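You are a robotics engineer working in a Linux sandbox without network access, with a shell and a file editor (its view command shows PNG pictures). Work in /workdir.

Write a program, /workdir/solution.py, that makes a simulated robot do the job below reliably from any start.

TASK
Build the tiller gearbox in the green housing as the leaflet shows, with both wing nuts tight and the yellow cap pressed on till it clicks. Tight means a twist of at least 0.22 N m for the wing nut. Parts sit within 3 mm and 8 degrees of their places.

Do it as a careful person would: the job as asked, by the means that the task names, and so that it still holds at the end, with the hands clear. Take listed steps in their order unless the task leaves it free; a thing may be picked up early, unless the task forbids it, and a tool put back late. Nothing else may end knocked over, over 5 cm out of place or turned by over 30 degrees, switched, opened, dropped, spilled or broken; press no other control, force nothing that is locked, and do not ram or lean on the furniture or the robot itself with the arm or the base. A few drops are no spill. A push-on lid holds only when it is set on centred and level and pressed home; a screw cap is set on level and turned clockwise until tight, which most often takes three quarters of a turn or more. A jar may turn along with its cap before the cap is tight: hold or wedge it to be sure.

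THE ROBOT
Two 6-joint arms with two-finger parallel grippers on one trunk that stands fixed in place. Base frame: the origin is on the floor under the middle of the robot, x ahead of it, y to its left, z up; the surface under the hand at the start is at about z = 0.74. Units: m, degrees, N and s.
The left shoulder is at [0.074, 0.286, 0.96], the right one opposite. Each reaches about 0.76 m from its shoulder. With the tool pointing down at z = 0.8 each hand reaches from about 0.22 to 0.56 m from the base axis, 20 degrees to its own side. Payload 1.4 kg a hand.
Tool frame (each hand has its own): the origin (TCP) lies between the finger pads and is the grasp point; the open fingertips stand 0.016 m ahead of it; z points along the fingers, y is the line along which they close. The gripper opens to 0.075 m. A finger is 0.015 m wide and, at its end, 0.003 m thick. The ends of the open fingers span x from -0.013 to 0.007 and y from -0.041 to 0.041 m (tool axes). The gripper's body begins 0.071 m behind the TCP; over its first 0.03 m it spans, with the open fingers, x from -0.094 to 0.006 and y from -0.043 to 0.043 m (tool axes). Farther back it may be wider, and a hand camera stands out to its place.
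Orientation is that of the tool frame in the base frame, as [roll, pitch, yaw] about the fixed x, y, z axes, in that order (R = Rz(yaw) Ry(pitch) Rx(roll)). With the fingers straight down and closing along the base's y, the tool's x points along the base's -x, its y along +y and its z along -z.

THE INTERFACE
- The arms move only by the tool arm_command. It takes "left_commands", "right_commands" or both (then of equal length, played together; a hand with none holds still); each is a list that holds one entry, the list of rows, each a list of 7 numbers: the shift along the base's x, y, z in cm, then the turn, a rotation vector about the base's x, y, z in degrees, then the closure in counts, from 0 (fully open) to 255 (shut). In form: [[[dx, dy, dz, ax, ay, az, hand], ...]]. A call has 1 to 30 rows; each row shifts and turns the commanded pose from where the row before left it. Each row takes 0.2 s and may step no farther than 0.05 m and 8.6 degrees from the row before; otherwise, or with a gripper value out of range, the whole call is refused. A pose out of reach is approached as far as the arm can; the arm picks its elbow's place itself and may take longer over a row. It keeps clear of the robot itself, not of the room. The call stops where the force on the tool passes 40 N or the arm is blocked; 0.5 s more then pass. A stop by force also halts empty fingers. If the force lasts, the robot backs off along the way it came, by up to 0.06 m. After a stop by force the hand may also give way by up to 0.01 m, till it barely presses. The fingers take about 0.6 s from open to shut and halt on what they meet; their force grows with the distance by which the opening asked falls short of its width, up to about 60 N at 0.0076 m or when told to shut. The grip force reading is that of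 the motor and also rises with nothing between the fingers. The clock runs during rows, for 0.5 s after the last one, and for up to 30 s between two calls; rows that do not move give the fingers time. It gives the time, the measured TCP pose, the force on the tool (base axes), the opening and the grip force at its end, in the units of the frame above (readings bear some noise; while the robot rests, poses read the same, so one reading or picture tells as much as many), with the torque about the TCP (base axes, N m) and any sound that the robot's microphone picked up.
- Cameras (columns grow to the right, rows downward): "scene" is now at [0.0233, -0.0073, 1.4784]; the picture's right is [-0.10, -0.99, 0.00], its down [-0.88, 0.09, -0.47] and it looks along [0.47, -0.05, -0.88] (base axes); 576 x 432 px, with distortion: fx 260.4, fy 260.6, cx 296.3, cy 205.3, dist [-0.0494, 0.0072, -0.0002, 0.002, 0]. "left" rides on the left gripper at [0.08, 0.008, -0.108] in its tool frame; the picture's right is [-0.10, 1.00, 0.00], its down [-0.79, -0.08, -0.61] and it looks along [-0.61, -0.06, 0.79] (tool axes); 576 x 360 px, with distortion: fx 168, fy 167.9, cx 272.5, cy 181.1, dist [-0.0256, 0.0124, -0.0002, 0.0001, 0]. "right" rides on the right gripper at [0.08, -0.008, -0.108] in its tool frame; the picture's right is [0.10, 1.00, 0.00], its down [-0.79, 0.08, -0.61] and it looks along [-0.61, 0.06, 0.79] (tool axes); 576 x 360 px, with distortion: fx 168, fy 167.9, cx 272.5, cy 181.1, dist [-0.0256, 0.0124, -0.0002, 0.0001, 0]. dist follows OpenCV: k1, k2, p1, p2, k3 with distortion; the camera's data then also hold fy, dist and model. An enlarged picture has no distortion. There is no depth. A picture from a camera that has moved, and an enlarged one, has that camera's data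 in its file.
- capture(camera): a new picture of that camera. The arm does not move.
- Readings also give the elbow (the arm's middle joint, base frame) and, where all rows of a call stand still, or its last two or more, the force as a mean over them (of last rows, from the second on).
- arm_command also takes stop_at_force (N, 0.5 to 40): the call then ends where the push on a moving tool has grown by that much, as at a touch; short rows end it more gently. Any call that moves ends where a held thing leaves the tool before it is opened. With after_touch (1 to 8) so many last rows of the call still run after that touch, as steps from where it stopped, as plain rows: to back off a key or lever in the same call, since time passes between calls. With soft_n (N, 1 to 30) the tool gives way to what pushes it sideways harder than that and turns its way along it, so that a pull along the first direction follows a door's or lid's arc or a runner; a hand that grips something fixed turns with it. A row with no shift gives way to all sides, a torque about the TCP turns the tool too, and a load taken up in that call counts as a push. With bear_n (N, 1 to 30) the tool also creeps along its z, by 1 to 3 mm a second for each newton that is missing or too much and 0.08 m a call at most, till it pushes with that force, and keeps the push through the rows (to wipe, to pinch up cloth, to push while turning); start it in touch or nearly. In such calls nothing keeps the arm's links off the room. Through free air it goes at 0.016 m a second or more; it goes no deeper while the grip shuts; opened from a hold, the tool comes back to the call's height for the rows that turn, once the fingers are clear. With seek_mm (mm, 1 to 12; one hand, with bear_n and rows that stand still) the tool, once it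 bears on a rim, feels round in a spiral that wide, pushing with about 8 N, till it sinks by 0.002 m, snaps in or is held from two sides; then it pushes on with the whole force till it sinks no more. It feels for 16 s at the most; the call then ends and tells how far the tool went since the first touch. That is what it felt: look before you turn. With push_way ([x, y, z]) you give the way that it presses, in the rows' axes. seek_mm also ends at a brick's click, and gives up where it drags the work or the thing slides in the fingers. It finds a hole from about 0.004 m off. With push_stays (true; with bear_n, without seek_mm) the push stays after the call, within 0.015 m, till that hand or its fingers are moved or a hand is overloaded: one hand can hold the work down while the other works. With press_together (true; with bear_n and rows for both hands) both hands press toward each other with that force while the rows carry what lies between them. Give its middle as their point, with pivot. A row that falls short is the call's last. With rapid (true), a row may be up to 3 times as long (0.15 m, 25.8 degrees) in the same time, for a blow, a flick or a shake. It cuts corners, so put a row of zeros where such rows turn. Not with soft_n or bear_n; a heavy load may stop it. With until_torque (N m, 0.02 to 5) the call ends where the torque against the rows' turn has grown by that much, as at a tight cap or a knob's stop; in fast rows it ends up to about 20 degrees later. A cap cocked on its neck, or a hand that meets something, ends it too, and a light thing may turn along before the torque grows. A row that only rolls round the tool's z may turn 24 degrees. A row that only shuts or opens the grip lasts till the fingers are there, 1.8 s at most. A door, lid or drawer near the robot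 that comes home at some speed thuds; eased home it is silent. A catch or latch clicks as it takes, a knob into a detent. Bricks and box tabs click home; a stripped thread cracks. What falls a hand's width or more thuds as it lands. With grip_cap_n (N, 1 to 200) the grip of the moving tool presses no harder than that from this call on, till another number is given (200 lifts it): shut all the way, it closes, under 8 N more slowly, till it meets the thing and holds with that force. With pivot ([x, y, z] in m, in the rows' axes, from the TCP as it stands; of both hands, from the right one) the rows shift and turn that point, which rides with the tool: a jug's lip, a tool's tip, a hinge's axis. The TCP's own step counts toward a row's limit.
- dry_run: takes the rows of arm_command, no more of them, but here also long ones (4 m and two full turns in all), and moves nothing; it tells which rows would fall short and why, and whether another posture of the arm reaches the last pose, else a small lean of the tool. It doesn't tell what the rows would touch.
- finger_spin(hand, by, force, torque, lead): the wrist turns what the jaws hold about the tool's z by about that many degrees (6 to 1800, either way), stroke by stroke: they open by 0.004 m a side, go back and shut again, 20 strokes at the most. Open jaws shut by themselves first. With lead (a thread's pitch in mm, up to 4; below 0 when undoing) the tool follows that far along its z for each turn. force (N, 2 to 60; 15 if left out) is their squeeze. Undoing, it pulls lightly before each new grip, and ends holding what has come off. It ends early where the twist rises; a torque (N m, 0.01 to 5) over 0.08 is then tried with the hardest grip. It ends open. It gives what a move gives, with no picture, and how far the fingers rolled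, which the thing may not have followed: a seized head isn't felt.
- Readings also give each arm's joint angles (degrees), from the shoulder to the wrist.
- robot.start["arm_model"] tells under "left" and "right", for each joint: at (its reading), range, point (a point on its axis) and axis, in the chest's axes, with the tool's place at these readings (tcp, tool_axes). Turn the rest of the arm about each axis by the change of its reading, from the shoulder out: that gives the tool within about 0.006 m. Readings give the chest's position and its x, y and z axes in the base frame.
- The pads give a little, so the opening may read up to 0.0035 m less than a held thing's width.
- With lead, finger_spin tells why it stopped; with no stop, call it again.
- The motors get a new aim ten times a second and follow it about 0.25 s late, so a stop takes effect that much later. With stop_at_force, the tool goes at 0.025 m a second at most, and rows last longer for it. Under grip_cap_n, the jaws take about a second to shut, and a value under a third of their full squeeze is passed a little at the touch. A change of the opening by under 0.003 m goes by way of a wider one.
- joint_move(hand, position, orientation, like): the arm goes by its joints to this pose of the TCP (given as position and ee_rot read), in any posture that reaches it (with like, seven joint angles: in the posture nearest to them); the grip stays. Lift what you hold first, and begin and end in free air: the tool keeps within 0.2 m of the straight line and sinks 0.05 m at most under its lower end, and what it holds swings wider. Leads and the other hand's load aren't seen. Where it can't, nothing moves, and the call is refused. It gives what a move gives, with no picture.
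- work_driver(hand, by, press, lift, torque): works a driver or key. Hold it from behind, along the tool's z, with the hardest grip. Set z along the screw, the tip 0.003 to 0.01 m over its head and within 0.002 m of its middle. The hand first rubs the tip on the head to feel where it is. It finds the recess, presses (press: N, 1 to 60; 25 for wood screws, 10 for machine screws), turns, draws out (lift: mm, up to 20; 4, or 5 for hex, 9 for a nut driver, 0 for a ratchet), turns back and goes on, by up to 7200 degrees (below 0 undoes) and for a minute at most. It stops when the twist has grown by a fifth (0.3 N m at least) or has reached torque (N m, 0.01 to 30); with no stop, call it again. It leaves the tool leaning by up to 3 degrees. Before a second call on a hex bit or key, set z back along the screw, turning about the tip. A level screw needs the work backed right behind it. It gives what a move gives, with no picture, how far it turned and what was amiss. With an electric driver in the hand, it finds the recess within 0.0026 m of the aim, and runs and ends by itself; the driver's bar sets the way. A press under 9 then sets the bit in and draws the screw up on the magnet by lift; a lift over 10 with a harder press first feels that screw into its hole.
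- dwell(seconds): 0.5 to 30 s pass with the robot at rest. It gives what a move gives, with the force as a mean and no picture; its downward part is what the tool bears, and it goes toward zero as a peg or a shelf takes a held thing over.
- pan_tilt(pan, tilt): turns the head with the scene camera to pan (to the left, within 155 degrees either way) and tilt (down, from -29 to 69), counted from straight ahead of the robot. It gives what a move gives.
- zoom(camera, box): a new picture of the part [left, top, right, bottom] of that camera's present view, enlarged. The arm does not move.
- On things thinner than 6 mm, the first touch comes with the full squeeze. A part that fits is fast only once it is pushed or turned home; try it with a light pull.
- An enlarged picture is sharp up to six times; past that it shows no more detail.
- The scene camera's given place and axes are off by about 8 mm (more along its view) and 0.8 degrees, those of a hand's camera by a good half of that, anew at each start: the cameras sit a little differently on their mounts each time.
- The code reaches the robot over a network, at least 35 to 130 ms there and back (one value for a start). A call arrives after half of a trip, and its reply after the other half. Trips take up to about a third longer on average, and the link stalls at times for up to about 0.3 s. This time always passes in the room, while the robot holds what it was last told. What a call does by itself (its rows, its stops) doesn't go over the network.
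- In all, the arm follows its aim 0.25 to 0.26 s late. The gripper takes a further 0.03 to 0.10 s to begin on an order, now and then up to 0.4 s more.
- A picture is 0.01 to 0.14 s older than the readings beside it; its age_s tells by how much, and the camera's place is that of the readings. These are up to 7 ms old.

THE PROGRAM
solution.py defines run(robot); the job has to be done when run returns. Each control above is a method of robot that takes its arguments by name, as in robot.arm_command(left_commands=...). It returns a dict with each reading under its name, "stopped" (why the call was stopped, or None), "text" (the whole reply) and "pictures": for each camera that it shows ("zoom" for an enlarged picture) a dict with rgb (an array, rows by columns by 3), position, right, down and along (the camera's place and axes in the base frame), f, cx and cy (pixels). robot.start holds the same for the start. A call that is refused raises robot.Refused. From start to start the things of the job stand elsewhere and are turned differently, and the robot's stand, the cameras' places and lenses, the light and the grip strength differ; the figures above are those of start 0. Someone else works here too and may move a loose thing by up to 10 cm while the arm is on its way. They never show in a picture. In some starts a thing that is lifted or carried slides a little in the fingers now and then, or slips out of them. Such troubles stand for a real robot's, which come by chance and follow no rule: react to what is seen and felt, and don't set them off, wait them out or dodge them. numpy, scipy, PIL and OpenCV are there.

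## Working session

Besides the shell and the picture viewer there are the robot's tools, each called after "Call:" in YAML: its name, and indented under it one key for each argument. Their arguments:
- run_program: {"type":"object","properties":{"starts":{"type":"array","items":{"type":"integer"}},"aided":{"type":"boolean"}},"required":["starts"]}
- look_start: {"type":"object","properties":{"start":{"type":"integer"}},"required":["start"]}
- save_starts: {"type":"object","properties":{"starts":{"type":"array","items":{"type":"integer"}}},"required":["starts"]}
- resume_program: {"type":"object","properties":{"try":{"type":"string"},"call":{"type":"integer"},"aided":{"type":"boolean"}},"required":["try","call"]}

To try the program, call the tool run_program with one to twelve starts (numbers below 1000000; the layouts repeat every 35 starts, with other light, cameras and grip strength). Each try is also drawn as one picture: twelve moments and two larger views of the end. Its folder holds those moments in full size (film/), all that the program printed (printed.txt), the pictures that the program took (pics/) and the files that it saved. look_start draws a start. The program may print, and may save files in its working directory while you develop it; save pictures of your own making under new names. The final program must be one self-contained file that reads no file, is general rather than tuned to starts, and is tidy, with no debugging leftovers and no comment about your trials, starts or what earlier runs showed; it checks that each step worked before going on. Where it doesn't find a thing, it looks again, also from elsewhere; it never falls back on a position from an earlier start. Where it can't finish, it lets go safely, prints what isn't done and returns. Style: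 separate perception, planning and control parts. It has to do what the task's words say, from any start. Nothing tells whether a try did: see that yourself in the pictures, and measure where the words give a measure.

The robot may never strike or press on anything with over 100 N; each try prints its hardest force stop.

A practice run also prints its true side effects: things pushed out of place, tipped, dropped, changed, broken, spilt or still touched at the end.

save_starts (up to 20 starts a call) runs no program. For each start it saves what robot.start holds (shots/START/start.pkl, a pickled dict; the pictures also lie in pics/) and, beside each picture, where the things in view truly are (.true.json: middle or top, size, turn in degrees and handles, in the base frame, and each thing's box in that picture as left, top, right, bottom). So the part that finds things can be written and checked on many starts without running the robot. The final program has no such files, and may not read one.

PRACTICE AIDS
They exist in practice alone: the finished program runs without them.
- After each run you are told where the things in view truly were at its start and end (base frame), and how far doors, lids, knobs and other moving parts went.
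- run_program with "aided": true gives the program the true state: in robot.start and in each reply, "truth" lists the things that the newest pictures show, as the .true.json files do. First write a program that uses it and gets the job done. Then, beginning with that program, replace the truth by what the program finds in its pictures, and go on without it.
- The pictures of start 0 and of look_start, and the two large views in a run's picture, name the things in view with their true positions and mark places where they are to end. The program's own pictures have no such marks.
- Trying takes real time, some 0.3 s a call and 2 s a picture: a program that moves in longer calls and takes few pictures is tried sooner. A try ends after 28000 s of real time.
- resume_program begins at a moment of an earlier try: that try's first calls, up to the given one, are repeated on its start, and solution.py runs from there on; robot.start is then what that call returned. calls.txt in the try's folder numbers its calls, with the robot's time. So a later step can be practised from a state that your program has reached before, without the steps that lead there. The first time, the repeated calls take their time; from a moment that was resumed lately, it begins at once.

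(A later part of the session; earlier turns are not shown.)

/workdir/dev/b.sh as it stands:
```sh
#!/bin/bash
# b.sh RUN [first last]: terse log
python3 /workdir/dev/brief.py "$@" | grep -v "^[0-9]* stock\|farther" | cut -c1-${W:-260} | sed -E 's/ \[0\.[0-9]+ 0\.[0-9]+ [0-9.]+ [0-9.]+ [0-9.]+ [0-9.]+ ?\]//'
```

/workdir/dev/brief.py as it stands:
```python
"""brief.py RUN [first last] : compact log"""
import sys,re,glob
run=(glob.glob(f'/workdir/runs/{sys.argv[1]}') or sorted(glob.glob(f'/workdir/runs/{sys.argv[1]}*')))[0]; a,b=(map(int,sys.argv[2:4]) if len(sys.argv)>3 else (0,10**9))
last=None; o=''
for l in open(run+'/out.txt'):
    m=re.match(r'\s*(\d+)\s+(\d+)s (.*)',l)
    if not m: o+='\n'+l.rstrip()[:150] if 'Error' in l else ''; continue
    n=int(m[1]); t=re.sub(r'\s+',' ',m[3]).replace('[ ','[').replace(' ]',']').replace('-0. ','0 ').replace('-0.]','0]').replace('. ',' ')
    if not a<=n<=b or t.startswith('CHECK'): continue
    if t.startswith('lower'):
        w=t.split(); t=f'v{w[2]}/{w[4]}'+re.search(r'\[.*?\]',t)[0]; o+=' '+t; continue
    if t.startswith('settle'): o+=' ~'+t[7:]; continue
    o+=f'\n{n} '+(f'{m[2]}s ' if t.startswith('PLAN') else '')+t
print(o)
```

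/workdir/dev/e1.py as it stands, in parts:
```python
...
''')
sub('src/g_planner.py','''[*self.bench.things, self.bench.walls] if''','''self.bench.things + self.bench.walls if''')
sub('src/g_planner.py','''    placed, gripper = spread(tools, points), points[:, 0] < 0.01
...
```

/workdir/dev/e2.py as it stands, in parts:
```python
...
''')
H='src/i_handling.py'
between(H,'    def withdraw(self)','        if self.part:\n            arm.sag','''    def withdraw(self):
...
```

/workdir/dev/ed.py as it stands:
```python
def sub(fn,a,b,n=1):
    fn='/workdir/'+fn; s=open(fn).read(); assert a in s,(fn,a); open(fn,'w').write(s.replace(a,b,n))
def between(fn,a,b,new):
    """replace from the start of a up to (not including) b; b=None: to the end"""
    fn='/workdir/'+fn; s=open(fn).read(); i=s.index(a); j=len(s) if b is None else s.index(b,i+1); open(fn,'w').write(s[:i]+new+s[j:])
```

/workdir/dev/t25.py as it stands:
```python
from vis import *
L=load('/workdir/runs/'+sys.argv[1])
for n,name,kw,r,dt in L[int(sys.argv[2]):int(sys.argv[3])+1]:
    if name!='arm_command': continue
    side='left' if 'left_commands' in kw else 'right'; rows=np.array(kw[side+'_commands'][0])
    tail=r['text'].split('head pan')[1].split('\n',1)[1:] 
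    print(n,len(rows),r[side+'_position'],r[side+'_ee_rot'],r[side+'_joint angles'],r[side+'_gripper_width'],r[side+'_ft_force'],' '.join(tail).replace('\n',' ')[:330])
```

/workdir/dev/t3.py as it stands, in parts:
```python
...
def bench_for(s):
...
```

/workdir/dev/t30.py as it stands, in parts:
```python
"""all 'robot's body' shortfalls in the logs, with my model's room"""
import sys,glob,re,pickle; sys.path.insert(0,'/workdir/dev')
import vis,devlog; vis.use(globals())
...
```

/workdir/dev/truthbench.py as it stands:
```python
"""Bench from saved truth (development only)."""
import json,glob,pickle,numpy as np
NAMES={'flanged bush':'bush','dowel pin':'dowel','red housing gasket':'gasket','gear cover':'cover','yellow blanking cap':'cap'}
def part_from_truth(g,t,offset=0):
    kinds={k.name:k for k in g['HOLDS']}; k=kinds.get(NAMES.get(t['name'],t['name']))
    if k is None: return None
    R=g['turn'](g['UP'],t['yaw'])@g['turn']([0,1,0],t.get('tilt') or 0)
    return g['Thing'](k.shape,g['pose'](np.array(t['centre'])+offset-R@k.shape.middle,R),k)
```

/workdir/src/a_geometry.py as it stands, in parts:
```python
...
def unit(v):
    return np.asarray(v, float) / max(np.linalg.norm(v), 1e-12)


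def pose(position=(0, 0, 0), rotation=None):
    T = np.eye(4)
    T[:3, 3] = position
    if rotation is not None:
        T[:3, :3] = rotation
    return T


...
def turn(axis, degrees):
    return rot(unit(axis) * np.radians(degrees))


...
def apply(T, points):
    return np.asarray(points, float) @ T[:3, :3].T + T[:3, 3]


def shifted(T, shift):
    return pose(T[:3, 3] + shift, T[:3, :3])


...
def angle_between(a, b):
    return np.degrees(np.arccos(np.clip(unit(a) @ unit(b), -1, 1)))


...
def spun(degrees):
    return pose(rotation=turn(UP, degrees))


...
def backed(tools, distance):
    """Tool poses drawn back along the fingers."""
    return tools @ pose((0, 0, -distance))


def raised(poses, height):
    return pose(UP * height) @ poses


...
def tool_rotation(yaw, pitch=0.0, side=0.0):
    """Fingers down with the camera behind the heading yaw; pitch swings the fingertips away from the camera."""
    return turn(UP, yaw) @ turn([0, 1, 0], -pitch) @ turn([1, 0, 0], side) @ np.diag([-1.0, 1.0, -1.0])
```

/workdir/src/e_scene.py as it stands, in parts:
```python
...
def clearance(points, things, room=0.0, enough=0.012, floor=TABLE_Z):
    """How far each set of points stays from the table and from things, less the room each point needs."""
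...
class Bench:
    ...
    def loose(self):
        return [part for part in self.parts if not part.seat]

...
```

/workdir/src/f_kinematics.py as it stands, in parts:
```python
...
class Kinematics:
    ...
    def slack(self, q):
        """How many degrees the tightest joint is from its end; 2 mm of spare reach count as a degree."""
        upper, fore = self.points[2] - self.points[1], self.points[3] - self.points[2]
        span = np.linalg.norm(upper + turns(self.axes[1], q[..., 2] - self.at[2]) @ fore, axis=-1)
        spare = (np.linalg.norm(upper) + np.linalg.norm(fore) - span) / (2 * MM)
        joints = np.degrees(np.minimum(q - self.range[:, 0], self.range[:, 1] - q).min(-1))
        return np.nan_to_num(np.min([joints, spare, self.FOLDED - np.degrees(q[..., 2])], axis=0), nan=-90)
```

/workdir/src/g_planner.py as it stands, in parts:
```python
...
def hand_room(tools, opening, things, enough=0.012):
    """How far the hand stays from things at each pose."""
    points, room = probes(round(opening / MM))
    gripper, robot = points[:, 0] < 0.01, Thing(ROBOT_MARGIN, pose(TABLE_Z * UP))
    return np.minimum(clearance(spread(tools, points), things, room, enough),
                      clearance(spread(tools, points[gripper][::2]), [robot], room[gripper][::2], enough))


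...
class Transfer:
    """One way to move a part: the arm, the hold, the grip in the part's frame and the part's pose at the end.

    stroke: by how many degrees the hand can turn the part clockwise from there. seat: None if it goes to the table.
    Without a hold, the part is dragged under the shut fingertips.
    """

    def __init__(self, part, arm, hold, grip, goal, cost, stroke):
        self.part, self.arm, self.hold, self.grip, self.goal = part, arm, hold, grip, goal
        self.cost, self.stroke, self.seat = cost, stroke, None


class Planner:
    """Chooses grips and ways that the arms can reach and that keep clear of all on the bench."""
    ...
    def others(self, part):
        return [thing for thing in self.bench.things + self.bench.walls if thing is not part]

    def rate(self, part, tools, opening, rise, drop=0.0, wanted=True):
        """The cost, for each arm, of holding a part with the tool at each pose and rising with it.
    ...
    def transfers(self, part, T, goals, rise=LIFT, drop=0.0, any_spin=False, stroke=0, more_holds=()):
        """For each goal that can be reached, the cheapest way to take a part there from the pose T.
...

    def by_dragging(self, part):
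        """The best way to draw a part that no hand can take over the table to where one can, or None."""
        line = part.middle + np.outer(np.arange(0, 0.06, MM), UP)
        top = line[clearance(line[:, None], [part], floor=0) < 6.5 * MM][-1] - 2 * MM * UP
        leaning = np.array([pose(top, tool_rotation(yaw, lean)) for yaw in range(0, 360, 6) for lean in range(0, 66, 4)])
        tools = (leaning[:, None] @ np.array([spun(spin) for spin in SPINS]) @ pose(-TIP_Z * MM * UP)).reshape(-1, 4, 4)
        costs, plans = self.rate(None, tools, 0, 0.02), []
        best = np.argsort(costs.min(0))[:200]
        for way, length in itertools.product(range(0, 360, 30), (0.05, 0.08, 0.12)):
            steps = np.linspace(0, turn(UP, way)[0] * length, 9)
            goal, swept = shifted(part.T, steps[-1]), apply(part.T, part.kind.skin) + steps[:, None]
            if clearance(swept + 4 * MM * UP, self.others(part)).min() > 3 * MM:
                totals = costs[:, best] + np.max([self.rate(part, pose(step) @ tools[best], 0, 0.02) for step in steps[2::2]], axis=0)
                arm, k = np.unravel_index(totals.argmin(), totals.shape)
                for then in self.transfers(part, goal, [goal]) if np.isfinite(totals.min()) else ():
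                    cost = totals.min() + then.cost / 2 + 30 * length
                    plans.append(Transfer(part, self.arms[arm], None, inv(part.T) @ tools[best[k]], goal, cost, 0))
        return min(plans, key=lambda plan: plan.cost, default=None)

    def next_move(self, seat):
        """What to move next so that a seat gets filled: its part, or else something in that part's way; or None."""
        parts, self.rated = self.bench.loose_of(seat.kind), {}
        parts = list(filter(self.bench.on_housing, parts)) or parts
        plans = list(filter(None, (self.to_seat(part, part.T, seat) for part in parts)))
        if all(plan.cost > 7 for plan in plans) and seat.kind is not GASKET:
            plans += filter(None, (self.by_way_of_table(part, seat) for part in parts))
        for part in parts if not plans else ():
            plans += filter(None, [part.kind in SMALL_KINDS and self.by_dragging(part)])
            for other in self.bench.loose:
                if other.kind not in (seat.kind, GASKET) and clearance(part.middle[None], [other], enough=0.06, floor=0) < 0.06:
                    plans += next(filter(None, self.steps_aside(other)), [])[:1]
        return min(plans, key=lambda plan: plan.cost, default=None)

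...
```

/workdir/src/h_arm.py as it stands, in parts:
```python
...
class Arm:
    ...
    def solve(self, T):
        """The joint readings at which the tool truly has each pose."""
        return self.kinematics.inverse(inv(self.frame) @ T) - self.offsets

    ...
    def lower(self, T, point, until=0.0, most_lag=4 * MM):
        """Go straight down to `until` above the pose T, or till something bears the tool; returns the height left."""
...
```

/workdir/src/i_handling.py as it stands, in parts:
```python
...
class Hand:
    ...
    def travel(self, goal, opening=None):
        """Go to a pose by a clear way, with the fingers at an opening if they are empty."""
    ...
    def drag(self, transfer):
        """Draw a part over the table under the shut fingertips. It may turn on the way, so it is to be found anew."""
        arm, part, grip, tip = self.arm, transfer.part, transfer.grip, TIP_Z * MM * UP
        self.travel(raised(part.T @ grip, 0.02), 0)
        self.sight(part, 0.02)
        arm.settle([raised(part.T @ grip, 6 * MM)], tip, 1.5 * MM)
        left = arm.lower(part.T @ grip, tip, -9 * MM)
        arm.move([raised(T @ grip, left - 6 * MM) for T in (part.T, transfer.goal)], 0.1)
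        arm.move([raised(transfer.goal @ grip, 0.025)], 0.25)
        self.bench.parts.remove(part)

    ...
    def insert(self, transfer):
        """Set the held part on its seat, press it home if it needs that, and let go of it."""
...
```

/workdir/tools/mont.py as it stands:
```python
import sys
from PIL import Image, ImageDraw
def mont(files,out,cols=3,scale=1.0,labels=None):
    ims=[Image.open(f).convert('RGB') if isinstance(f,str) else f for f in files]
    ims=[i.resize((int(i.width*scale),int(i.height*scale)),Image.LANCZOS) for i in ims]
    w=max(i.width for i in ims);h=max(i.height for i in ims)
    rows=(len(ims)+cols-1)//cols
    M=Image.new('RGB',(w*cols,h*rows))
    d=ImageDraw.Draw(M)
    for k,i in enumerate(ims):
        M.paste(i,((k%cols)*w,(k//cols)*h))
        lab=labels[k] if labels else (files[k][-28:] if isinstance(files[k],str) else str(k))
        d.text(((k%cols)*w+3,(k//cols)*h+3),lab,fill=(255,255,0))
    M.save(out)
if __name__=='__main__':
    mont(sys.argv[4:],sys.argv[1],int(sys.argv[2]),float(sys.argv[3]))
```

```bash
cd /workdir; for r in 060_start90 060_start91; do W=230 dev/b.sh $r | grep -v "swing to\| nut 0\.\|HEARD" | cut -c1-230 | awk 'length>8' > /tmp/$r.txt; done; grep -n "PLAN\|TROUBLE\|held up" /tmp/060_start90.txt | cut -c1-150; grep -A14 "PLAN right wing" /tmp/060_start90.txt | head -30; echo; grep -A40 "PLAN cap" /tmp/060_start91.txt
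```

```text
4:30 48s PLAN cover left cost 2.9 cover [0.626 0.398 0.762] lean 30 
8:36 65s PLAN cover left cost 3.2 cover [0.626 0.398 0.762] lean 30 
10:38 TROUBLE cover the cover is not where it was seen
11:56 98s PLAN cover left cost 7.9 cover [0.657 0.466 0.762] lean 40 
27:92 198s PLAN left wing nut left cost 11.6 wing nut [0.678 0.225 0.75] lean 40 
32:213 478s PLAN right wing nut right cost 25.4 wing nut [0.644 0.003 0.75] lean 34 [0.416 -0.42 0.74]
36:220 497s PLAN right wing nut right cost 25.0 wing nut [0.644 0.003 0.75] lean 33 [0.416 -0.42 0.74]
38:235 534s PLAN right wing nut right cost 8.6 wing nut [0.417 -0.422 0.749] lean 15 
43:356 737s PLAN cap right cost 4.3 cap [0.327 -0.237 0.746] lean 30 
213 478s PLAN right wing nut right cost 25.4 wing nut [0.644 0.003 0.75] lean 34 [0.416 -0.42 0.74]
216 fix 0.71 998 [2.9 3.1 1.3 0.7 -0.4 -1.5]
218 fix 0.65 1007 [1.6 3.6 2.4 0.3 -0.2 -0.3]
220 fix 0.66 811 [1.3 -3.7 -1.6 -0.4 -0.5 -0.1]
220 497s PLAN right wing nut right cost 25.0 wing nut [0.644 0.003 0.75] lean 33 [0.416 -0.42 0.74]
226 gripped 2.6 of 3.5
235 534s PLAN right wing nut right cost 8.6 wing nut [0.417 -0.422 0.749] lean 15 
240 gripped 14.5 of 16.0
245 fix 0.59 676 [-0.3 0.2 0 -0.3 -0.8 0.] ~[4.1 -1.1 2.8] ~[-0.9 -0.4 -4.] ~[2.2 0.4 2.7] ~[0.6 -0.7 -0.6]
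251 fix 0.60 606 [1.2 -0.7 0.2 0 -0.4 -0.2] v8.2/7.1[0.4 -0.5] v8.4/0.1[-6.2 -1.4]
255 pull: rose 1.5 [1.6 0 -5.8]
356 737s PLAN cap right cost 4.3 cap [0.327 -0.237 0.746] lean 30 
358 find cap 0.65 258 [-1.2 -1.6 -1.7 -0.2 0.6 0] ~[-1.3 0.1 0.] ~[-0.4 0 0.]
361 gripped 32.4 of 34.0
363 held cap 0.62 208 [-1.4 0.2 0.5 -0.2 -0.2 0.1]
365 held cap 0.57 209 [0.1 0 0.2 0.3 0.4 -0.2]
366 fix 0.64 793 [0.6 2.9 2.2 0.3 0.4 0] ~[1.1 -1.6 -0.6] ~[1 -0.5 -0.6] ~[-0.6 -0.1 -1.1]
370 held cap 0.58 211 [-0.6 0 0.9 -0.3 -1 0.2]
371 fix 0.62 739 [0.7 -2.3 0.3 -0.2 0.4 -0.4] v9.6/7.3[-0.9 1.4] v4.7/0.3[-2 0.7]
374 grope 3 [-0.2 -1.5 0.1] [-3.7 -2.3 1.1]
375 press 8.0 [-2.7 -2.5 3.5]

276 593s PLAN cap right cost 18.8 cap [0.773 -0.433 0.746] lean 56 [0.669 -0.493 0.74]
279 find cap 0.61 258 [3.3 -0.4 1.1 -0.8 -1 0.] ~[0.6 0.6 0.4] v2.3/-1.4[-1.2 -0.4] v1.1/-8.4[-4.2 0.7]
301 636s PLAN cap right cost 18.5 cap [0.771 -0.434 0.746] lean 52 [0.667 -0.494 0.74]
303 find cap 0.62 272 [2.8 1.9 1.5 -0.7 -0.8 0.] ~[0.4 0.5 -1.1] v3.4/0.1[-0.7 -0.4] v-0.1/-6.9[-2 1.3]
325 674s PLAN cap right cost 18.3 cap [0.769 -0.435 0.746] lean 52 [0.665 -0.495 0.74]
327 find cap 0.62 271 [1.6 0.7 0.7 -0.8 -0.7 0.] ~[-1 -1.4 0.] ~[-0.2 0 -0.2] v5.3/-0.8[-1.2 2.5]
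349 712s PLAN cap right cost 18.0 cap [0.766 -0.437 0.746] lean 52 [0.662 -0.497 0.74]
351 find cap 0.63 272 [0.9 0.9 0.4 -0.9 -0.6 0.] ~[1.7 -1.2 -0.3] ~[1 0.7 -0.7] v5.5/-0.3[-0.8 0.5]
373 750s PLAN cap right cost 17.7 cap [0.764 -0.438 0.746] lean 52 [0.66 -0.498 0.74]
375 find cap 0.63 271 [1.2 -0.1 1.8 -0.9 -0.8 0.] ~[0.9 -1.7 -2.5] ~[0 0.8 -1.8] v5.3/0.8[-1.3 1.1]
397 Traceback (most recent call last):
```

```bash
cd /workdir; python3 dev/t25.py 060_start91 278 286 | cut -c1-200; python3 dev/t25.py 060_start91 302 310 | cut -c1-200; python3 dev/t25.py 060_start91 326 334 | cut -c1-200; rm -f view/*; python3 tools/mont.py view/a.png 2 1.3 runs/060_start91/dbg/0279.jpg runs/060_start91/dbg/0375.jpg runs/060_start91/film/10*.png runs/060_start91/film/09*.png; sed -n 1,91p src/f_kinematics.py
```

```text
278 3 [0.7662, -0.417, 0.7816] [125.7, -1.6, 67.1] [-10.8, 78.6, 0.0, 46.4, 1.2, 98.8, 98.4] 0.0001 [5.5, -0.9, -1.4] 
280 9 [0.7685, -0.4182, 0.7622] [125.1, -1.2, 66.6] [-10.7, 82.3, 0.0, 43.7, -0.4, 99.7, 98.4] 0.0001 [-0.4, 0.4, 0.0] 
281 6 [0.7701, -0.4172, 0.7587] [124.4, -1.5, 66.7] [-10.6, 83.2, 0.0, 43.3, -1.6, 99.7, 98.5] 0.0001 [-1.5, 0.5, 0.2] 
282 6 [0.773, -0.4183, 0.7571] [123.3, -1.8, 66.7] [-10.6, 84.3, 0.0, 42.4, -2.9, 99.6, 98.5] 0.0001 [-1.3, -0.5, 1.3] 
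283 30 [0.6669, -0.4748, 0.7486] [126.2, -2.0, 66.5] [-19.5, 65.0, 0.0, 85.1, -24.0, 92.0, 93.9] 0.0001 [1.6, -0.5, -1.7] 
284 1 [0.663, -0.4767, 0.7486] [126.1, -2.0, 66.5] [-19.9, 64.6, 0.0, 86.2, -24.7, 91.8, 93.8] 0.0001 [1.7, -0.8, -1.1] 
285 4 [0.6649, -0.4774, 0.7814] [125.5, -2.0, 66.5] [-19.9, 59.8, 0.0, 87.5, -21.8, 91.8, 93.8] 0.0001 [1.2, -0.6, -1.0] 
286 20 [0.2316, -0.4072, 1.0356] [177.8, 13.9, 139.8] [-33.9, -17.0, 0.0, 105.4, 77.5, 89.3, 6.0] 0.0001 [0.7, -0.5, 0.8] 
302 23 [0.7654, -0.419, 0.7796] [130.2, -2.0, 66.7] [-11.2, 81.5, 0.0, 37.2, 11.9, 97.9, 99.3] 0.0001 [-0.9, -0.2, 1.3] 
304 9 [0.7677, -0.4173, 0.7658] [128.9, -1.8, 66.7] [-10.9, 83.4, 0.0, 37.6, 8.3, 98.5, 99.3] 0.0001 [-0.6, 0.1, -0.7] 
305 6 [0.7687, -0.4163, 0.762] [128.6, -2.0, 66.4] [-10.7, 84.2, 0.0, 37.0, 7.9, 98.8, 99.6] 0.0001 [-1.5, -0.1, 0.3] 
306 6 [0.7699, -0.418, 0.7583] [128.0, -2.1, 66.3] [-10.8, 85.2, 0.0, 36.4, 6.9, 98.8, 99.6] 0.0001 [-1.3, 1.0, 0.1] 
307 30 [0.6683, -0.4753, 0.7493] [130.1, -2.2, 66.0] [-19.5, 64.7, 0.0, 81.5, -16.2, 92.0, 94.6] 0.0001 [0.6, 0.1, 0.0] 
308 1 [0.6655, -0.4768, 0.751] [130.1, -2.2, 66.0] [-19.8, 64.1, 0.0, 82.4, -16.4, 91.7, 94.4] 0.0001 [-0.1, -0.5, -1.0] 
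309 4 [0.6671, -0.476, 0.7844] [129.7, -2.2, 66.1] [-19.7, 59.3, 0.0, 83.5, -13.1, 91.8, 94.4] 0.0001 [0.7, 0.6, -2.9] 
310 20 [0.236, -0.4075, 1.0328] [177.9, 13.8, 140.0] [-33.2, -16.3, 0.0, 105.6, 76.7, 89.5, 6.6] 0.0001 [0.9, 0.4, -0.8] 
326 23 [0.7653, -0.4206, 0.7827] [129.7, -2.2, 66.6] [-11.3, 80.7, 0.0, 38.6, 10.9, 97.9, 99.4] 0.0001 [-0.6, -0.3, 1.2] 
328 9 [0.7671, -0.4169, 0.7648] [128.9, -1.8, 66.4] [-10.8, 83.3, 0.0, 38.0, 8.1, 98.8, 99.5] 0.0001 [-8.4, 0.4, 1.7] 
329 8 [0.7663, -0.4183, 0.765] [128.9, -1.8, 66.3] [-10.9, 83.0, 0.0, 38.6, 7.8, 98.7, 99.5] 0.0001 [-1.3, 1.3, 0.0] 
330 6 [0.7673, -0.4208, 0.764] [128.5, -2.0, 66.3] [-11.1, 83.5, 0.0, 38.2, 7.3, 98.6, 99.4] 0.0001 [6.6, -0.9, -1.1] 
331 30 [0.6666, -0.4738, 0.7577] [129.9, -2.4, 66.0] [-19.4, 63.1, 0.0, 82.9, -16.2, 92.0, 94.8] 0.0001 [1.2, -0.5, -1.1] 
332 2 [0.6599, -0.477, 0.7571] [130.0, -2.4, 66.0] [-20.1, 62.3, 0.0, 84.9, -17.2, 91.5, 94.4] 0.0001 [0.4, 0.2, -1.2] 
333 3 [0.6629, -0.4775, 0.7855] [129.1, -2.5, 66.0] [-20.0, 58.5, 0.0, 85.5, -14.9, 91.5, 94.4] 0.0001 [0.8, 0.2, -1.2] 
334 20 [0.2312, -0.4085, 1.0347] [177.6, 14.1, 139.9] [-34.3, -17.2, 0.0, 105.8, 77.1, 89.1, 5.6] 0.0001 [0.9, -1.2, 0.2] 


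# ======================================================================================
# Planning: the arm's joints
# ======================================================================================

def turns(axis, radians):
    """Rotation matrices about one axis for an array of angles."""
    K = np.cross(np.eye(3), axis)
    a = np.asarray(radians)[..., None, None]
    return np.eye(3) + np.sin(a) * K + (1 - np.cos(a)) * K @ K


def signed_angle(axis, a, b):
    """The angle in radians about an axis that brings a nearest to b."""
    return np.arctan2(np.cross(a, b) @ axis, (a * b).sum(-1) - (a @ axis) * (b @ axis))


def undone(R, v):
    return np.einsum("...ji,...j->...i", R, v)


class Kinematics:
    """One arm: a turning base, three parallel hinges, and two wrist joints whose axes cross."""

    JOINTS = [0, 1, 3, 4, 5, 6]
    # With the elbow folded farther than this, the hand may meet the arm's own foot.
    FOLDED = 162

    def __init__(self, model, chest):
        self.at = np.radians(model["at"])[self.JOINTS]
        self.range = np.radians(model["range"])[self.JOINTS]
        self.points = np.array(model["point"])[self.JOINTS] + chest
        self.axes = np.array([unit(model["axis"][k]) for k in self.JOINTS])
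        u, _, vt = np.linalg.svd(np.array(model["tool_axes"]).T)
        self.tool = pose(np.array(model["tcp"]) + chest, u @ vt)
        self.base = self.points[0]
        self.wrist = self.points[5] + self.axes[5] * ((self.points[4] - self.points[5]) @ self.axes[5])

    def forward(self, q):
        """The tool's pose for each set of joint angles."""
        q = np.asarray(q)
        T = self.tool
        for k in range(5, -1, -1):
            step = np.zeros(q.shape[:-1] + (4, 4))
            step[..., :3, :3] = turns(self.axes[k], q[..., k] - self.at[k])
            step[..., :3, 3], step[..., 3, 3] = self.points[k] - step[..., :3, :3] @ self.points[k], 1
            T = step @ T
        return T

    def jacobian(self, q, point):
        """How a point that rides with the tool shifts and turns with each joint."""
        T = self.forward(q)
        return np.array([difference(moved @ inv(T) @ pose(point), pose(point))
                         for moved in self.forward(q + 1e-4 * np.eye(6))]).T / 1e-4

    def inverse(self, T):
        """Joint angles for each pose, with the elbow up; NaN where the arm is too short."""
        T, hinge = np.asarray(T), self.axes[1]
        R = T[..., :3, :3] @ self.tool[:3, :3].T
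        wrist = T[..., :3, 3] + R @ (self.wrist - self.tool[:3, 3]) - self.base
        first = signed_angle(self.axes[0], self.wrist - self.base, wrist)
        base_turn = turns(self.axes[0], first)
        wrist, R = undone(base_turn, wrist) + self.base, np.swapaxes(base_turn, -1, -2) @ R
        forward = np.sign(self.axes[5] @ self.tool[:3, 2]) * self.axes[5]
        pitch = signed_angle(hinge, forward, R @ forward)
        pitch_turn = turns(hinge, pitch)
        R = np.swapaxes(pitch_turn, -1, -2) @ R
        fifth = signed_angle(self.axes[4], forward, R @ forward)
        sixth = signed_angle(self.axes[5], self.axes[4], undone(turns(self.axes[4], fifth), R @ self.axes[4]))
        span = wrist - pitch_turn @ (self.wrist - self.points[3]) - self.points[1]
        upper, fore = self.points[2] - self.points[1], self.points[3] - self.points[2]
        bent = signed_angle(hinge, upper, fore)
        cosine = ((span ** 2).sum(-1) - upper @ upper - fore @ fore) / (2 * np.linalg.norm(upper) * np.linalg.norm(fore))
        elbow = np.sign(bent) * np.arccos(np.where(np.abs(cosine) <= 1, cosine, np.nan)) - bent
        shoulder = signed_angle(hinge, upper + turns(hinge, elbow) @ fore, span)
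        q = np.stack([first, shoulder, elbow, pitch - shoulder - elbow, fifth, sixth], -1) + self.at
        middle = self.range.mean(1)
        return middle + wrap(q - middle, 2 * np.pi)

    def limited(self, q, margin):
        """Joint angles kept some degrees within their ranges."""
        return np.clip(q, self.range[:, 0] + np.radians(margin), self.range[:, 1] - np.radians(margin))

    def slack(self, q):
        """How many degrees the tightest joint is from its end; 2 mm of spare reach count as a degree."""
        upper, fore = self.points[2] - self.points[1], self.points[3] - self.points[2]
        span = np.linalg.norm(upper + turns(self.axes[1], q[..., 2] - self.at[2]) @ fore, axis=-1)
        spare = (np.linalg.norm(upper) + np.linalg.norm(fore) - span) / (2 * MM)
        joints = np.degrees(np.minimum(q - self.range[:, 0], self.range[:, 1] - q).min(-1))
        return np.nan_to_num(np.min([joints, spare, self.FOLDED - np.degrees(q[..., 2])], axis=0), nan=-90)
```

View /workdir/view/a.png

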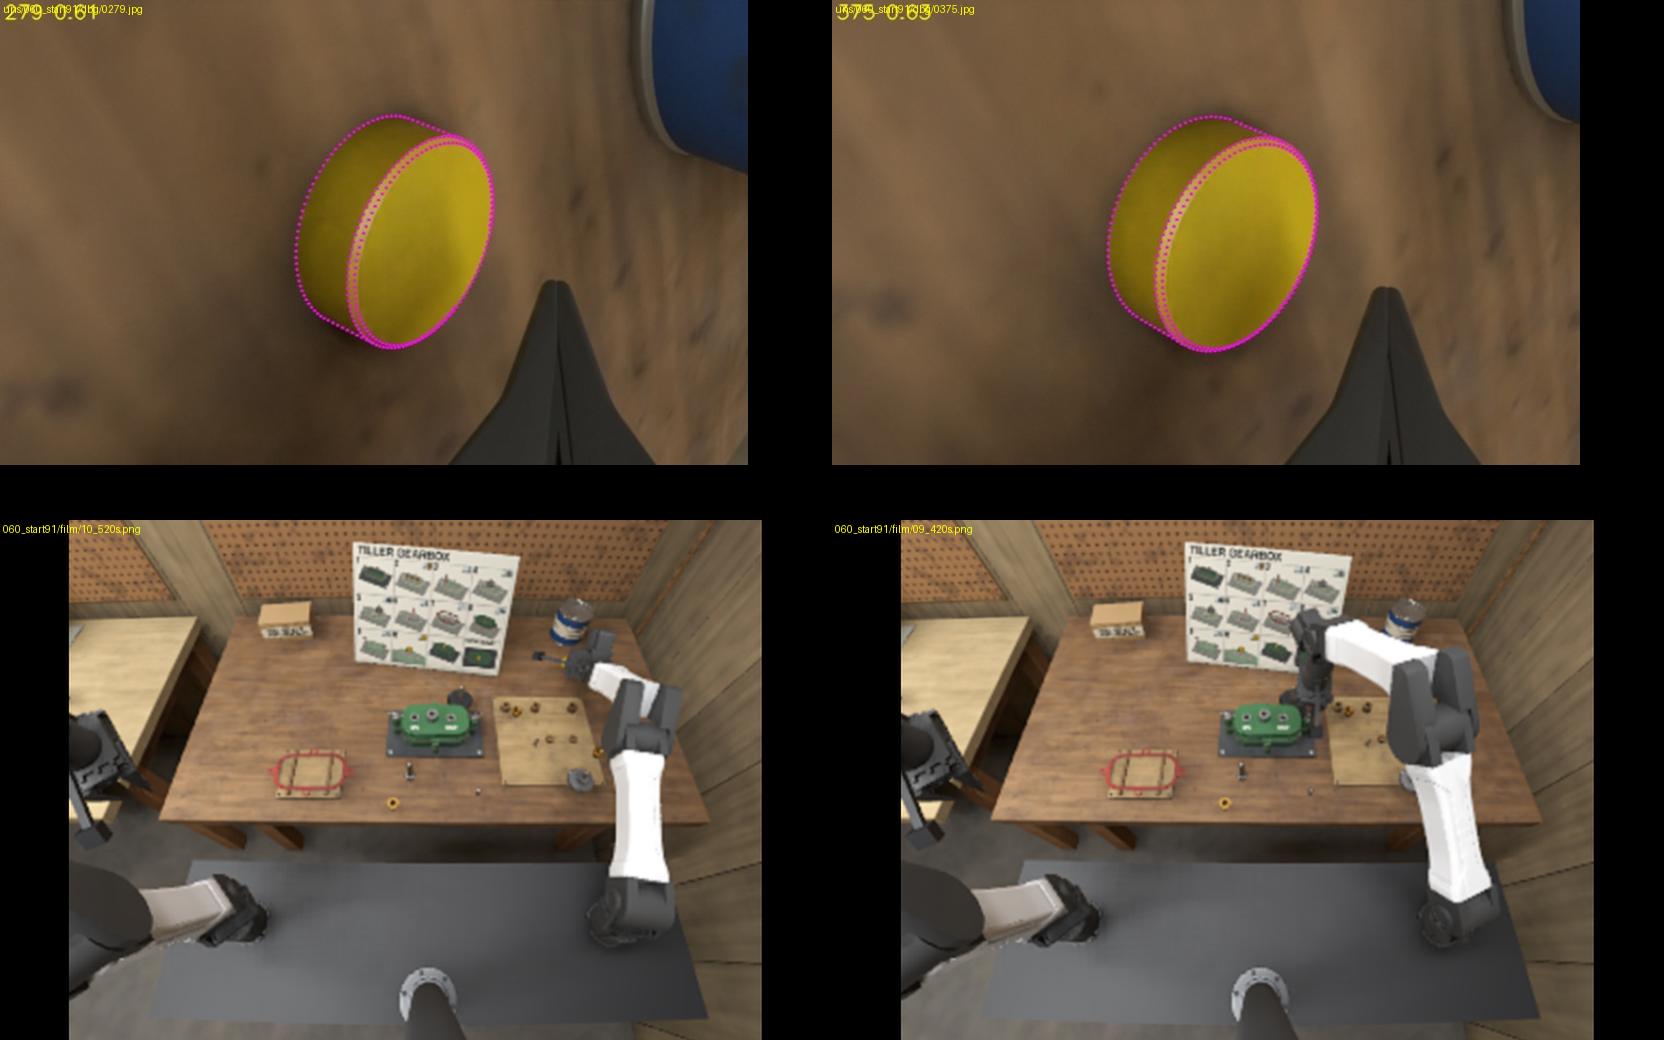

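```bash
cd /workdir; cat > /tmp/e.py <<'EOF'
import sys; sys.path.insert(0,'/workdir/dev')
from ed import *
between('src/g_planner.py','    def by_dragging(self, part):','    def next_move(self, seat):','''    def by_dragging(self, part):
        """The best way to hook a part that no hand can take by its far edge and draw it to where one can, or None."""
        skin, plans = apply(part.T, part.kind.skin), []
        middle = np.r_[part.middle[:2], skin[:, 2].min() + 0.011]
        for yaw, length in itertools.product(range(0, 360, 10), (0.05, 0.08, 0.12)):
            beyond = turn(UP, yaw)[:, 0]
            tip, steps = middle + beyond * (((skin - middle) @ beyond).max() + 0.011), np.linspace(0, -beyond * length, 9)
            tools = np.array([backed(pose(tip, tool_rotation(yaw, lean)) @ spun(spin), TIP_Z * MM) for lean in range(66) for spin in (90, -90)])
            if clearance(skin + steps[:, None] + 4 * MM * UP, self.others(part)).min() > 3 * MM:
                costs, goal = np.max([self.rate(part, pose(step) @ tools, 0, 0.02) for step in steps[::2]], axis=0), shifted(part.T, steps[-1])
                arm, k = np.unravel_index(costs.argmin(), costs.shape)
                for then in self.transfers(part, goal, [goal]) if np.isfinite(costs.min()) else ():
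                    cost = costs.min() + then.cost / 2 + 30 * length
                    plans.append(Transfer(part, self.arms[arm], None, inv(part.T) @ tools[k], goal, cost, 0))
        return min(plans, key=lambda plan: plan.cost, default=None)

''')
sub('src/g_planner.py','the part is dragged under the shut fingertips.','the part is dragged by the shut fingertips.')
sub('src/i_handling.py','Draw a part over the table under the shut fingertips.','Draw a part over the table with the shut fingertips.')
sub('src/i_handling.py','left = arm.lower(part.T @ grip, tip, -9 * MM)','left = arm.lower(part.T @ grip, tip, -5 * MM, 6 * MM)')
sub('src/i_handling.py','raised(T @ grip, left - 6 * MM)','raised(T @ grip, left - 4 * MM)')
EOF
python3 /tmp/e.py; cat > dev/t33.py <<'EOF'
from t3 import *
b,arms=bench_for(21); pl=Planner(b,arms)
for seat in SEATS[:12]:
    p=[p for p in b.loose if p.kind is seat.kind][0]; p.T,p.seat=b.housing.T@seat.T,seat
cap=b.loose[0]; T0=cap.T
for dx in (0,0.008,0.016,-0.02):
    cap.T=shifted(T0,[dx,0,0]); t1=time.time()
    t=pl.next_move(SEATS[12])
    if not t: print(dx,None); continue
    T=cap.T@t.grip
    print(dx,t.arm.side,'%.1f'%t.cost,t.hold,'lean %.0f'%angle_between(T[:3,2],-UP),np.degrees(t.arm.solve(T)).round(0),t.goal[:3,3],'%.0fs'%(time.time()-t1),'room %.1f'%(hand_room(T,0,pl.others(cap))/MM))
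EOF
python3 dev/t33.py
```

```text
0 None
0.008 None
0.016 None
-0.02 right 22.4 None lean 53 [ -11.   87.   32.   13.   65. -110.] [ 0.71  -0.434  0.739] 3s room 8.2
```

```bash
cd /workdir; cat > dev/t34.py <<'EOF'
from t3 import *
b,arms=bench_for(21); pl=Planner(b,arms)
for seat in SEATS[:12]:
    p=[p for p in b.loose if p.kind is seat.kind][0]; p.T,p.seat=b.housing.T@seat.T,seat
cap=b.loose[0]; arm=arms[1]
for margin in (0.011,0.007):
 for yaw in (-20,-10,0,10):
  beyond=turn(UP,yaw)[:,0]; tip=np.r_[cap.middle[:2],TABLE_Z+0.011]+beyond*(0.017+margin)
  for spin in (90,75,105):
    o=[]
    for lean in range(48,72,3):
        T=backed(pose(tip,tool_rotation(yaw,lean))@spun(spin),TIP_Z*MM)
        P=np.array([T,backed(T,BACK_OFF),raised(T,0.02)])
        o.append('%d:%.0f/%.0f'%(lean,arm.kinematics.slack(arm.solve(P)).min(),hand_room(P,0,pl.others(cap)).min()/MM))
    print(margin,yaw,spin,*o)
EOF
python3 dev/t34.py
```

```text
0.011 -20 90 48:-90/9 51:-90/9 54:-90/9 57:-90/8 60:1/7 63:4/3 66:5/-2 69:6/-7
0.011 -20 75 48:-90/8 51:-90/7 54:-90/7 57:-90/7 60:-90/7 63:2/2 66:4/-2 69:5/-7
0.011 -20 105 48:-90/8 51:-90/3 54:-90/-2 57:1/-7 60:3/-12 63:5/-18 66:6/-23 69:7/-28
0.011 -10 90 48:-90/9 51:-90/9 54:-90/9 57:-90/8 60:-90/7 63:0/3 66:2/-2 69:3/-7
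0.011 -10 75 48:-90/8 51:-90/7 54:-90/7 57:-90/7 60:-90/7 63:-90/2 66:1/-2 69:2/-7
0.011 -10 105 48:-90/8 51:-90/3 54:-90/-2 57:-90/-7 60:0/-12 63:2/-18 66:3/-23 69:4/-28
0.011 0 90 48:-90/9 51:-90/9 54:-90/9 57:-90/8 60:-90/7 63:-90/3 66:-90/-2 69:-90/-7
0.011 0 75 48:-90/8 51:-90/7 54:-90/7 57:-90/7 60:-90/7 63:-90/2 66:-90/-2 69:-90/-7
0.011 0 105 48:-90/8 51:-90/3 54:-90/-2 57:-90/-7 60:-90/-12 63:-90/-18 66:-90/-23 69:-90/-28
0.011 10 90 48:-90/9 51:-90/9 54:-90/9 57:-90/8 60:-90/7 63:-90/3 66:-90/-2 69:-90/-7
0.011 10 75 48:-90/8 51:-90/7 54:-90/7 57:-90/7 60:-90/7 63:-90/2 66:-90/-2 69:-90/-7
0.011 10 105 48:-90/8 51:-90/3 54:-90/-2 57:-90/-7 60:-90/-12 63:-90/-18 66:-90/-23 69:-90/-28
0.007 -20 90 48:-90/9 51:-90/9 54:-90/9 57:1/8 60:3/7 63:5/3 66:7/-2 69:8/-7
0.007 -20 75 48:-90/8 51:-90/7 54:-90/7 57:-90/7 60:1/7 63:4/2 66:6/-2 69:7/-7
0.007 -20 105 48:-90/8 51:-90/3 54:0/-2 57:3/-7 60:5/-12 63:7/-18 66:8/-23 69:9/-28
0.007 -10 90 48:-90/9 51:-90/9 54:-90/9 57:-90/8 60:0/7 63:2/3 66:4/-2 69:5/-7
0.007 -10 75 48:-90/8 51:-90/7 54:-90/7 57:-90/7 60:-90/7 63:1/2 66:3/-2 69:4/-7
0.007 -10 105 48:-90/8 51:-90/3 54:-90/-2 57:-90/-7 60:2/-12 63:4/-18 66:5/-23 69:6/-28
0.007 0 90 48:-90/9 51:-90/9 54:-90/9 57:-90/8 60:-90/7 63:-90/3 66:-90/-2 69:-90/-7
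0.007 0 75 48:-90/8 51:-90/7 54:-90/7 57:-90/7 60:-90/7 63:-90/2 66:-90/-2 69:-90/-7
0.007 0 105 48:-90/8 51:-90/3 54:-90/-2 57:-90/-7 60:-90/-12 63:-90/-18 66:-90/-23 69:0/-28
0.007 10 90 48:-90/9 51:-90/9 54:-90/9 57:-90/8 60:-90/7 63:-90/3 66:-90/-2 69:-90/-7
0.007 10 75 48:-90/8 51:-90/7 54:-90/7 57:-90/7 60:-90/7 63:-90/2 66:-90/-2 69:-90/-7
0.007 10 105 48:-90/8 51:-90/3 54:-90/-2 57:-90/-7 60:-90/-12 63:-90/-18 66:-90/-23 69:-90/-28
```

```bash
cd /workdir; cat > /tmp/e.py <<'EOF'
import sys; sys.path.insert(0,'/workdir/dev')
from ed import *
sub('src/g_planner.py','''                for then in self.transfers(part, goal, [goal]) if np.isfinite(costs.min()) else ():
                    cost = costs.min() + then.cost / 2 + 30 * length
''','''                if np.isfinite(costs.min()) and beyond @ unit(middle - self.arms[arm].kinematics.base) > 0.5:
                    cost = costs.min() + 30 * length + min([then.cost / 2 for then in self.transfers(part, goal, [goal])], default=30)
''')
sub('src/g_planner.py','''by its far edge and draw it to where one can, or None."""''','''by its far edge and draw it nearer, or None."""''')
EOF
python3 /tmp/e.py; cat > dev/t33.py <<'EOF'
from t3 import *
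b,arms=bench_for(21); pl=Planner(b,arms)
for seat in SEATS[:12]:
    p=[p for p in b.loose if p.kind is seat.kind][0]; p.T,p.seat=b.housing.T@seat.T,seat
cap=b.loose[0]; T0=cap.T
for dx in (0,0.01):
  cap.T=shifted(T0,[dx,0,0])
  for _ in range(4):
    t1=time.time(); t=pl.next_move(SEATS[12])
    if not t: print(dx,None); break
    T=cap.T@t.grip
    print(dx,t.arm.side,'%.1f'%t.cost,bool(t.hold),'lean %.0f'%angle_between(T[:3,2],-UP),np.degrees(t.arm.solve(T)).round(0),t.goal[:3,3],'%.0fs'%(time.time()-t1),'room %.1f'%(hand_room(T,0,pl.others(cap))/MM))
    if t.seat: break
    cap.T=t.goal
EOF
python3 dev/t33.py; echo '{"troubles": 1, "minutes": 3.5, "skip":[0,1,2,3,4,5,6,7,8,9,10,11], "code":"def _i(self,t): raise Trouble(\"picked\")\nHand.insert=_i"}' > dev/opt.json
```

```text
0 right 43.4 False lean 63 [ -7.  92.  32.  -6.  84. -93.] [ 0.727 -0.417  0.739] 2s room 2.2
0 right 9.2 False lean 48 [-12.  77.  50.   6.  96.  95.] [ 0.68  -0.4    0.739] 3s room 8.3
0 right 6.5 True lean 40 [-10.  68.  56.  16.  86.  -5.] [ 0.52  -0.012  0.819] 0s room 0.8
0.01 None
```

Call:
run_program:
  starts: [91]

```text
start 91: the program ran to its end; ended at 60 s after 44 calls; force stops 0; side effects: none; picture: runs/061_start91/film.png
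truly, at the start (base frame, m): flanged bush middle [0.318, 0.078, 0.751], turned -77.0 degrees; flanged bush middle [0.578, -0.237, 0.76], turned 15.0 degrees; flanged bush middle [0.454, -0.425, 0.76], turned 102.0 degrees; input pinion middle [0.388, 0.04, 0.78], turned 91.0 degrees; double gear middle [0.371, -0.357, 0.781], turned 131.0 degrees; output gear middle [0.603, -0.086, 0.784], turned -77.0 degrees; dowel pin middle [0.351, -0.12, 0.752], turned 118.0 degrees; dowel pin middle [0.483, -0.274, 0.761], turned -126.0 degrees; red housing gasket middle [0.4, 0.28, 0.758], turned -90.0 degrees; gear cover middle [0.603, 0.371, 0.761], turned 42.0 degrees; wing nut middle [0.394, -0.098, 0.749], turned 120.0 degrees; wing nut middle [0.377, -0.007, 0.749], turned -155.0 degrees; yellow blanking cap middle [0.777, -0.417, 0.745], turned 131.0 degrees
truly, at the end (base frame, m): flanged bush middle [0.318, 0.078, 0.751], turned -77.0 degrees; flanged bush middle [0.578, -0.237, 0.76], turned 15.0 degrees; flanged bush middle [0.454, -0.425, 0.76], turned 102.0 degrees; input pinion middle [0.388, 0.04, 0.78], turned 91.0 degrees; double gear middle [0.371, -0.357, 0.781], turned 131.0 degrees; output gear middle [0.603, -0.086, 0.784], turned -77.0 degrees; dowel pin middle [0.351, -0.12, 0.752], turned 118.0 degrees; dowel pin middle [0.483, -0.274, 0.761], turned -126.0 degrees; red housing gasket middle [0.4, 0.28, 0.758], turned -90.0 degrees; gear cover middle [0.603, 0.371, 0.761], turned 42.0 degrees; wing nut middle [0.394, -0.098, 0.749], turned 120.0 degrees; wing nut middle [0.377, -0.007, 0.749], turned -155.0 degrees; yellow blanking cap middle [0.777, -0.417, 0.745], turned 131.0 degrees; gearbox leaflet middle [0.842, -0.009, 0.873], turned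 -98.0 degrees
At the cap: no hand can take the cap to its place.
)
         ~~^^
  File "solution.py", line 20, in <lambda>
    h.guarded(lambda: g['run'](robot))
                      ~~~~~~~~^^^^^^^
  File "/workdir/src/j_job.py", line 126, in run
    while left and job.fill(left[0]):
                   ~~~~~~~~^^^^^^^^^
  File "/workdir/src/j_job.py", line 114, in fill
    LOG("TROUBLE", seat.name, trouble)
    ~~~^^^^^^^^^^^^^^^^^^^^^^^^^^^^^^^
  File "solution.py", line 16, in LOG
    if n[0]>=OPT.get('troubles',3): raise Abort('too many troubles')
                                    ^^^^^^^^^^^^^^^^^^^^^^^^^^^^^^^^
<run_path>.Abort: too many troubles
```

```bash
cd /workdir; W=200 dev/b.sh 061_start91 | cut -c1-250 | head -20; cat > /tmp/e.py <<'EOF'
import sys; sys.path.insert(0,'/workdir/dev')
from ed import *
between('src/g_planner.py','    def by_dragging(self, part):','    def next_move(self, seat):','''    def by_dragging(self, part):
        """The best way to hook a part that no hand can take by its far edge and draw it nearer, or None."""
        skin, plans = apply(part.T, part.kind.skin), []
        middle = np.r_[part.middle[:2], skin[:, 2].min() + 0.011]
        hooks = np.array([pose((past * MM, 0, 0), tool_rotation(0, lean)) @ spun(spin)
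                          for past in (11, 8, 5, 1) for lean in range(1, 66, 2) for spin in (90, -90, 98, -98)])
        shallow = (0.011 - hooks[:, 0, 3]) / MM
        for yaw, length in itertools.product(range(0, 360, 10), (0.05, 0.08, 0.12)):
            beyond = turn(UP, yaw)[:, 0]
            edge, steps = middle + beyond * ((skin - middle) @ beyond).max(), np.linspace(0, -beyond * length, 9)
            tools, goal = backed(pose(edge, turn(UP, yaw)) @ hooks, TIP_Z * MM), shifted(part.T, steps[-1])
            if clearance(skin + steps[:, None] + 4 * MM * UP, self.others(part)).min() > 3 * MM:
                costs = np.max([self.rate(part, pose(step) @ tools, 0, 0.015) for step in steps[::2]], axis=0) + shallow
                arm, k = np.unravel_index(costs.argmin(), costs.shape)
                if np.isfinite(costs.min()) and beyond @ unit(middle - self.arms[arm].kinematics.base) > 0.5:
                    cost = costs.min() + 30 * length + min([then.cost / 2 for then in self.transfers(part, goal, [goal])], default=30)
                    plans.append(Transfer(part, self.arms[arm], None, inv(part.T) @ tools[k], goal, cost, 0))
        return min(plans, key=lambda plan: plan.cost, default=None)

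''')
sub('src/i_handling.py','self.travel(raised(part.T @ grip, 0.02), 0)','self.travel(raised(part.T @ grip, 0.015), 0)')
EOF
python3 /tmp/e.py; python3 dev/t33.py
```

```text
3 calibrate 0.88 [-3.1 -1.2 5.3]
6 calibrate 0.91 [-0.6 0.8 2.8]
13 housing [0.515 -0.034 0.74] -90.0 leaflet 0.78 [-0.017 0.317 0.13] 3
30 46s PLAN cap right cost 40.6 cap [0.773 -0.433 0.746] lean 63 [0.723 -0.433 0.74]
32 fix 0.76 1014 [-6 13.1 -4.9 1.8 3.5 -1.9]
34 fix 0.78 940 [3 -0.1 1.9 -0.4 -0.1 -0.3]
36 fix 0.81 815 [1 -2.7 -0.3 -0.4 -0.5 -0.3]
40 fix 0.80 923 [8.5 -7 8.7 -1.3 -2.9 -2.3]
42 fix 0.81 935 [2.3 -1.4 3 -0.1 -0.7 0.1]
44 fix 0.57 812 [3 2.3 -1.7 0.1 -0.7 0.1]
44 TROUBLE cap no hand can take the cap to its place
44 Traceback (most recent call last):
0 right 43.4 False lean 63 [ -7.  92.  32.  -6.  84. -93.] [ 0.727 -0.417  0.739] 3s room 2.2
0 right 9.1 False lean 45 [-12.  78.  46.  11.  95. 103.] [ 0.68  -0.4    0.739] 3s room 8.0
0 right 6.5 True lean 40 [-10.  68.  56.  16.  86.  -5.] [ 0.52  -0.012  0.819] 0s room 0.8
0.01 right 53.4 False lean 63 [ -7.  92.  32.  -6.  84. -93.] [ 0.737 -0.417  0.739] 3s room 2.2
0.01 right 10.0 False lean 49 [-12.  79.  47.   5.  96. 103.] [ 0.69  -0.4    0.739] 4s room 7.8
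0.01 right 7.0 True lean 40 [-10.  72.  49.  19.  86.  -4.] [ 0.52  -0.012  0.819] 2s room 0.8
```

Call:
run_program:
  starts: [91]

```text
start 91: the program ran to its end; ended at 182 s after 124 calls; force stops 0; side effects: gb cap is still touched; picture: runs/062_start91/film.png
truly, at the start (base frame, m): flanged bush middle [0.318, 0.078, 0.751], turned -77.0 degrees; flanged bush middle [0.578, -0.237, 0.76], turned 15.0 degrees; flanged bush middle [0.454, -0.425, 0.76], turned 102.0 degrees; input pinion middle [0.388, 0.04, 0.78], turned 91.0 degrees; double gear middle [0.371, -0.357, 0.781], turned 131.0 degrees; output gear middle [0.603, -0.086, 0.784], turned -77.0 degrees; dowel pin middle [0.351, -0.12, 0.752], turned 118.0 degrees; dowel pin middle [0.483, -0.274, 0.761], turned -126.0 degrees; red housing gasket middle [0.4, 0.28, 0.758], turned -90.0 degrees; gear cover middle [0.603, 0.371, 0.761], turned 42.0 degrees; wing nut middle [0.394, -0.098, 0.749], turned 120.0 degrees; wing nut middle [0.377, -0.007, 0.749], turned -155.0 degrees; yellow blanking cap middle [0.777, -0.417, 0.745], turned 131.0 degrees
truly, at the end (base frame, m): flanged bush middle [0.318, 0.078, 0.751], turned -77.0 degrees; flanged bush middle [0.578, -0.237, 0.76], turned 15.0 degrees; flanged bush middle [0.454, -0.425, 0.76], turned 102.0 degrees; input pinion middle [0.388, 0.04, 0.78], turned 91.0 degrees; double gear middle [0.371, -0.357, 0.781], turned 131.0 degrees; output gear middle [0.603, -0.086, 0.784], turned -77.0 degrees; dowel pin middle [0.351, -0.12, 0.752], turned 118.0 degrees; dowel pin middle [0.483, -0.274, 0.761], turned -126.0 degrees; red housing gasket middle [0.4, 0.28, 0.758], turned -90.0 degrees; gear cover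 middle [0.603, 0.371, 0.761], turned 42.0 degrees; wing nut middle [0.394, -0.098, 0.749], turned 120.0 degrees; wing nut middle [0.377, -0.007, 0.749], turned -155.0 degrees; yellow blanking cap middle [0.668, -0.409, 0.769], turned 131.0 degrees; gear grease tin middle [0.9, -0.44, 0.787], turned -82.0 degrees; gearbox leaflet middle [0.842, -0.009, 0.873], turned -98.0 degrees
At the cap: picked.
)
         ~~^^
  File "solution.py", line 20, in <lambda>
    h.guarded(lambda: g['run'](robot))
                      ~~~~~~~~^^^^^^^
  File "/workdir/src/j_job.py", line 126, in run
    while left and job.fill(left[0]):
                   ~~~~~~~~^^^^^^^^^
  File "/workdir/src/j_job.py", line 114, in fill
    LOG("TROUBLE", seat.name, trouble)
    ~~~^^^^^^^^^^^^^^^^^^^^^^^^^^^^^^^
  File "solution.py", line 16, in LOG
    if n[0]>=OPT.get('troubles',3): raise Abort('too many troubles')
                                    ^^^^^^^^^^^^^^^^^^^^^^^^^^^^^^^^
<run_path>.Abort: too many troubles
```

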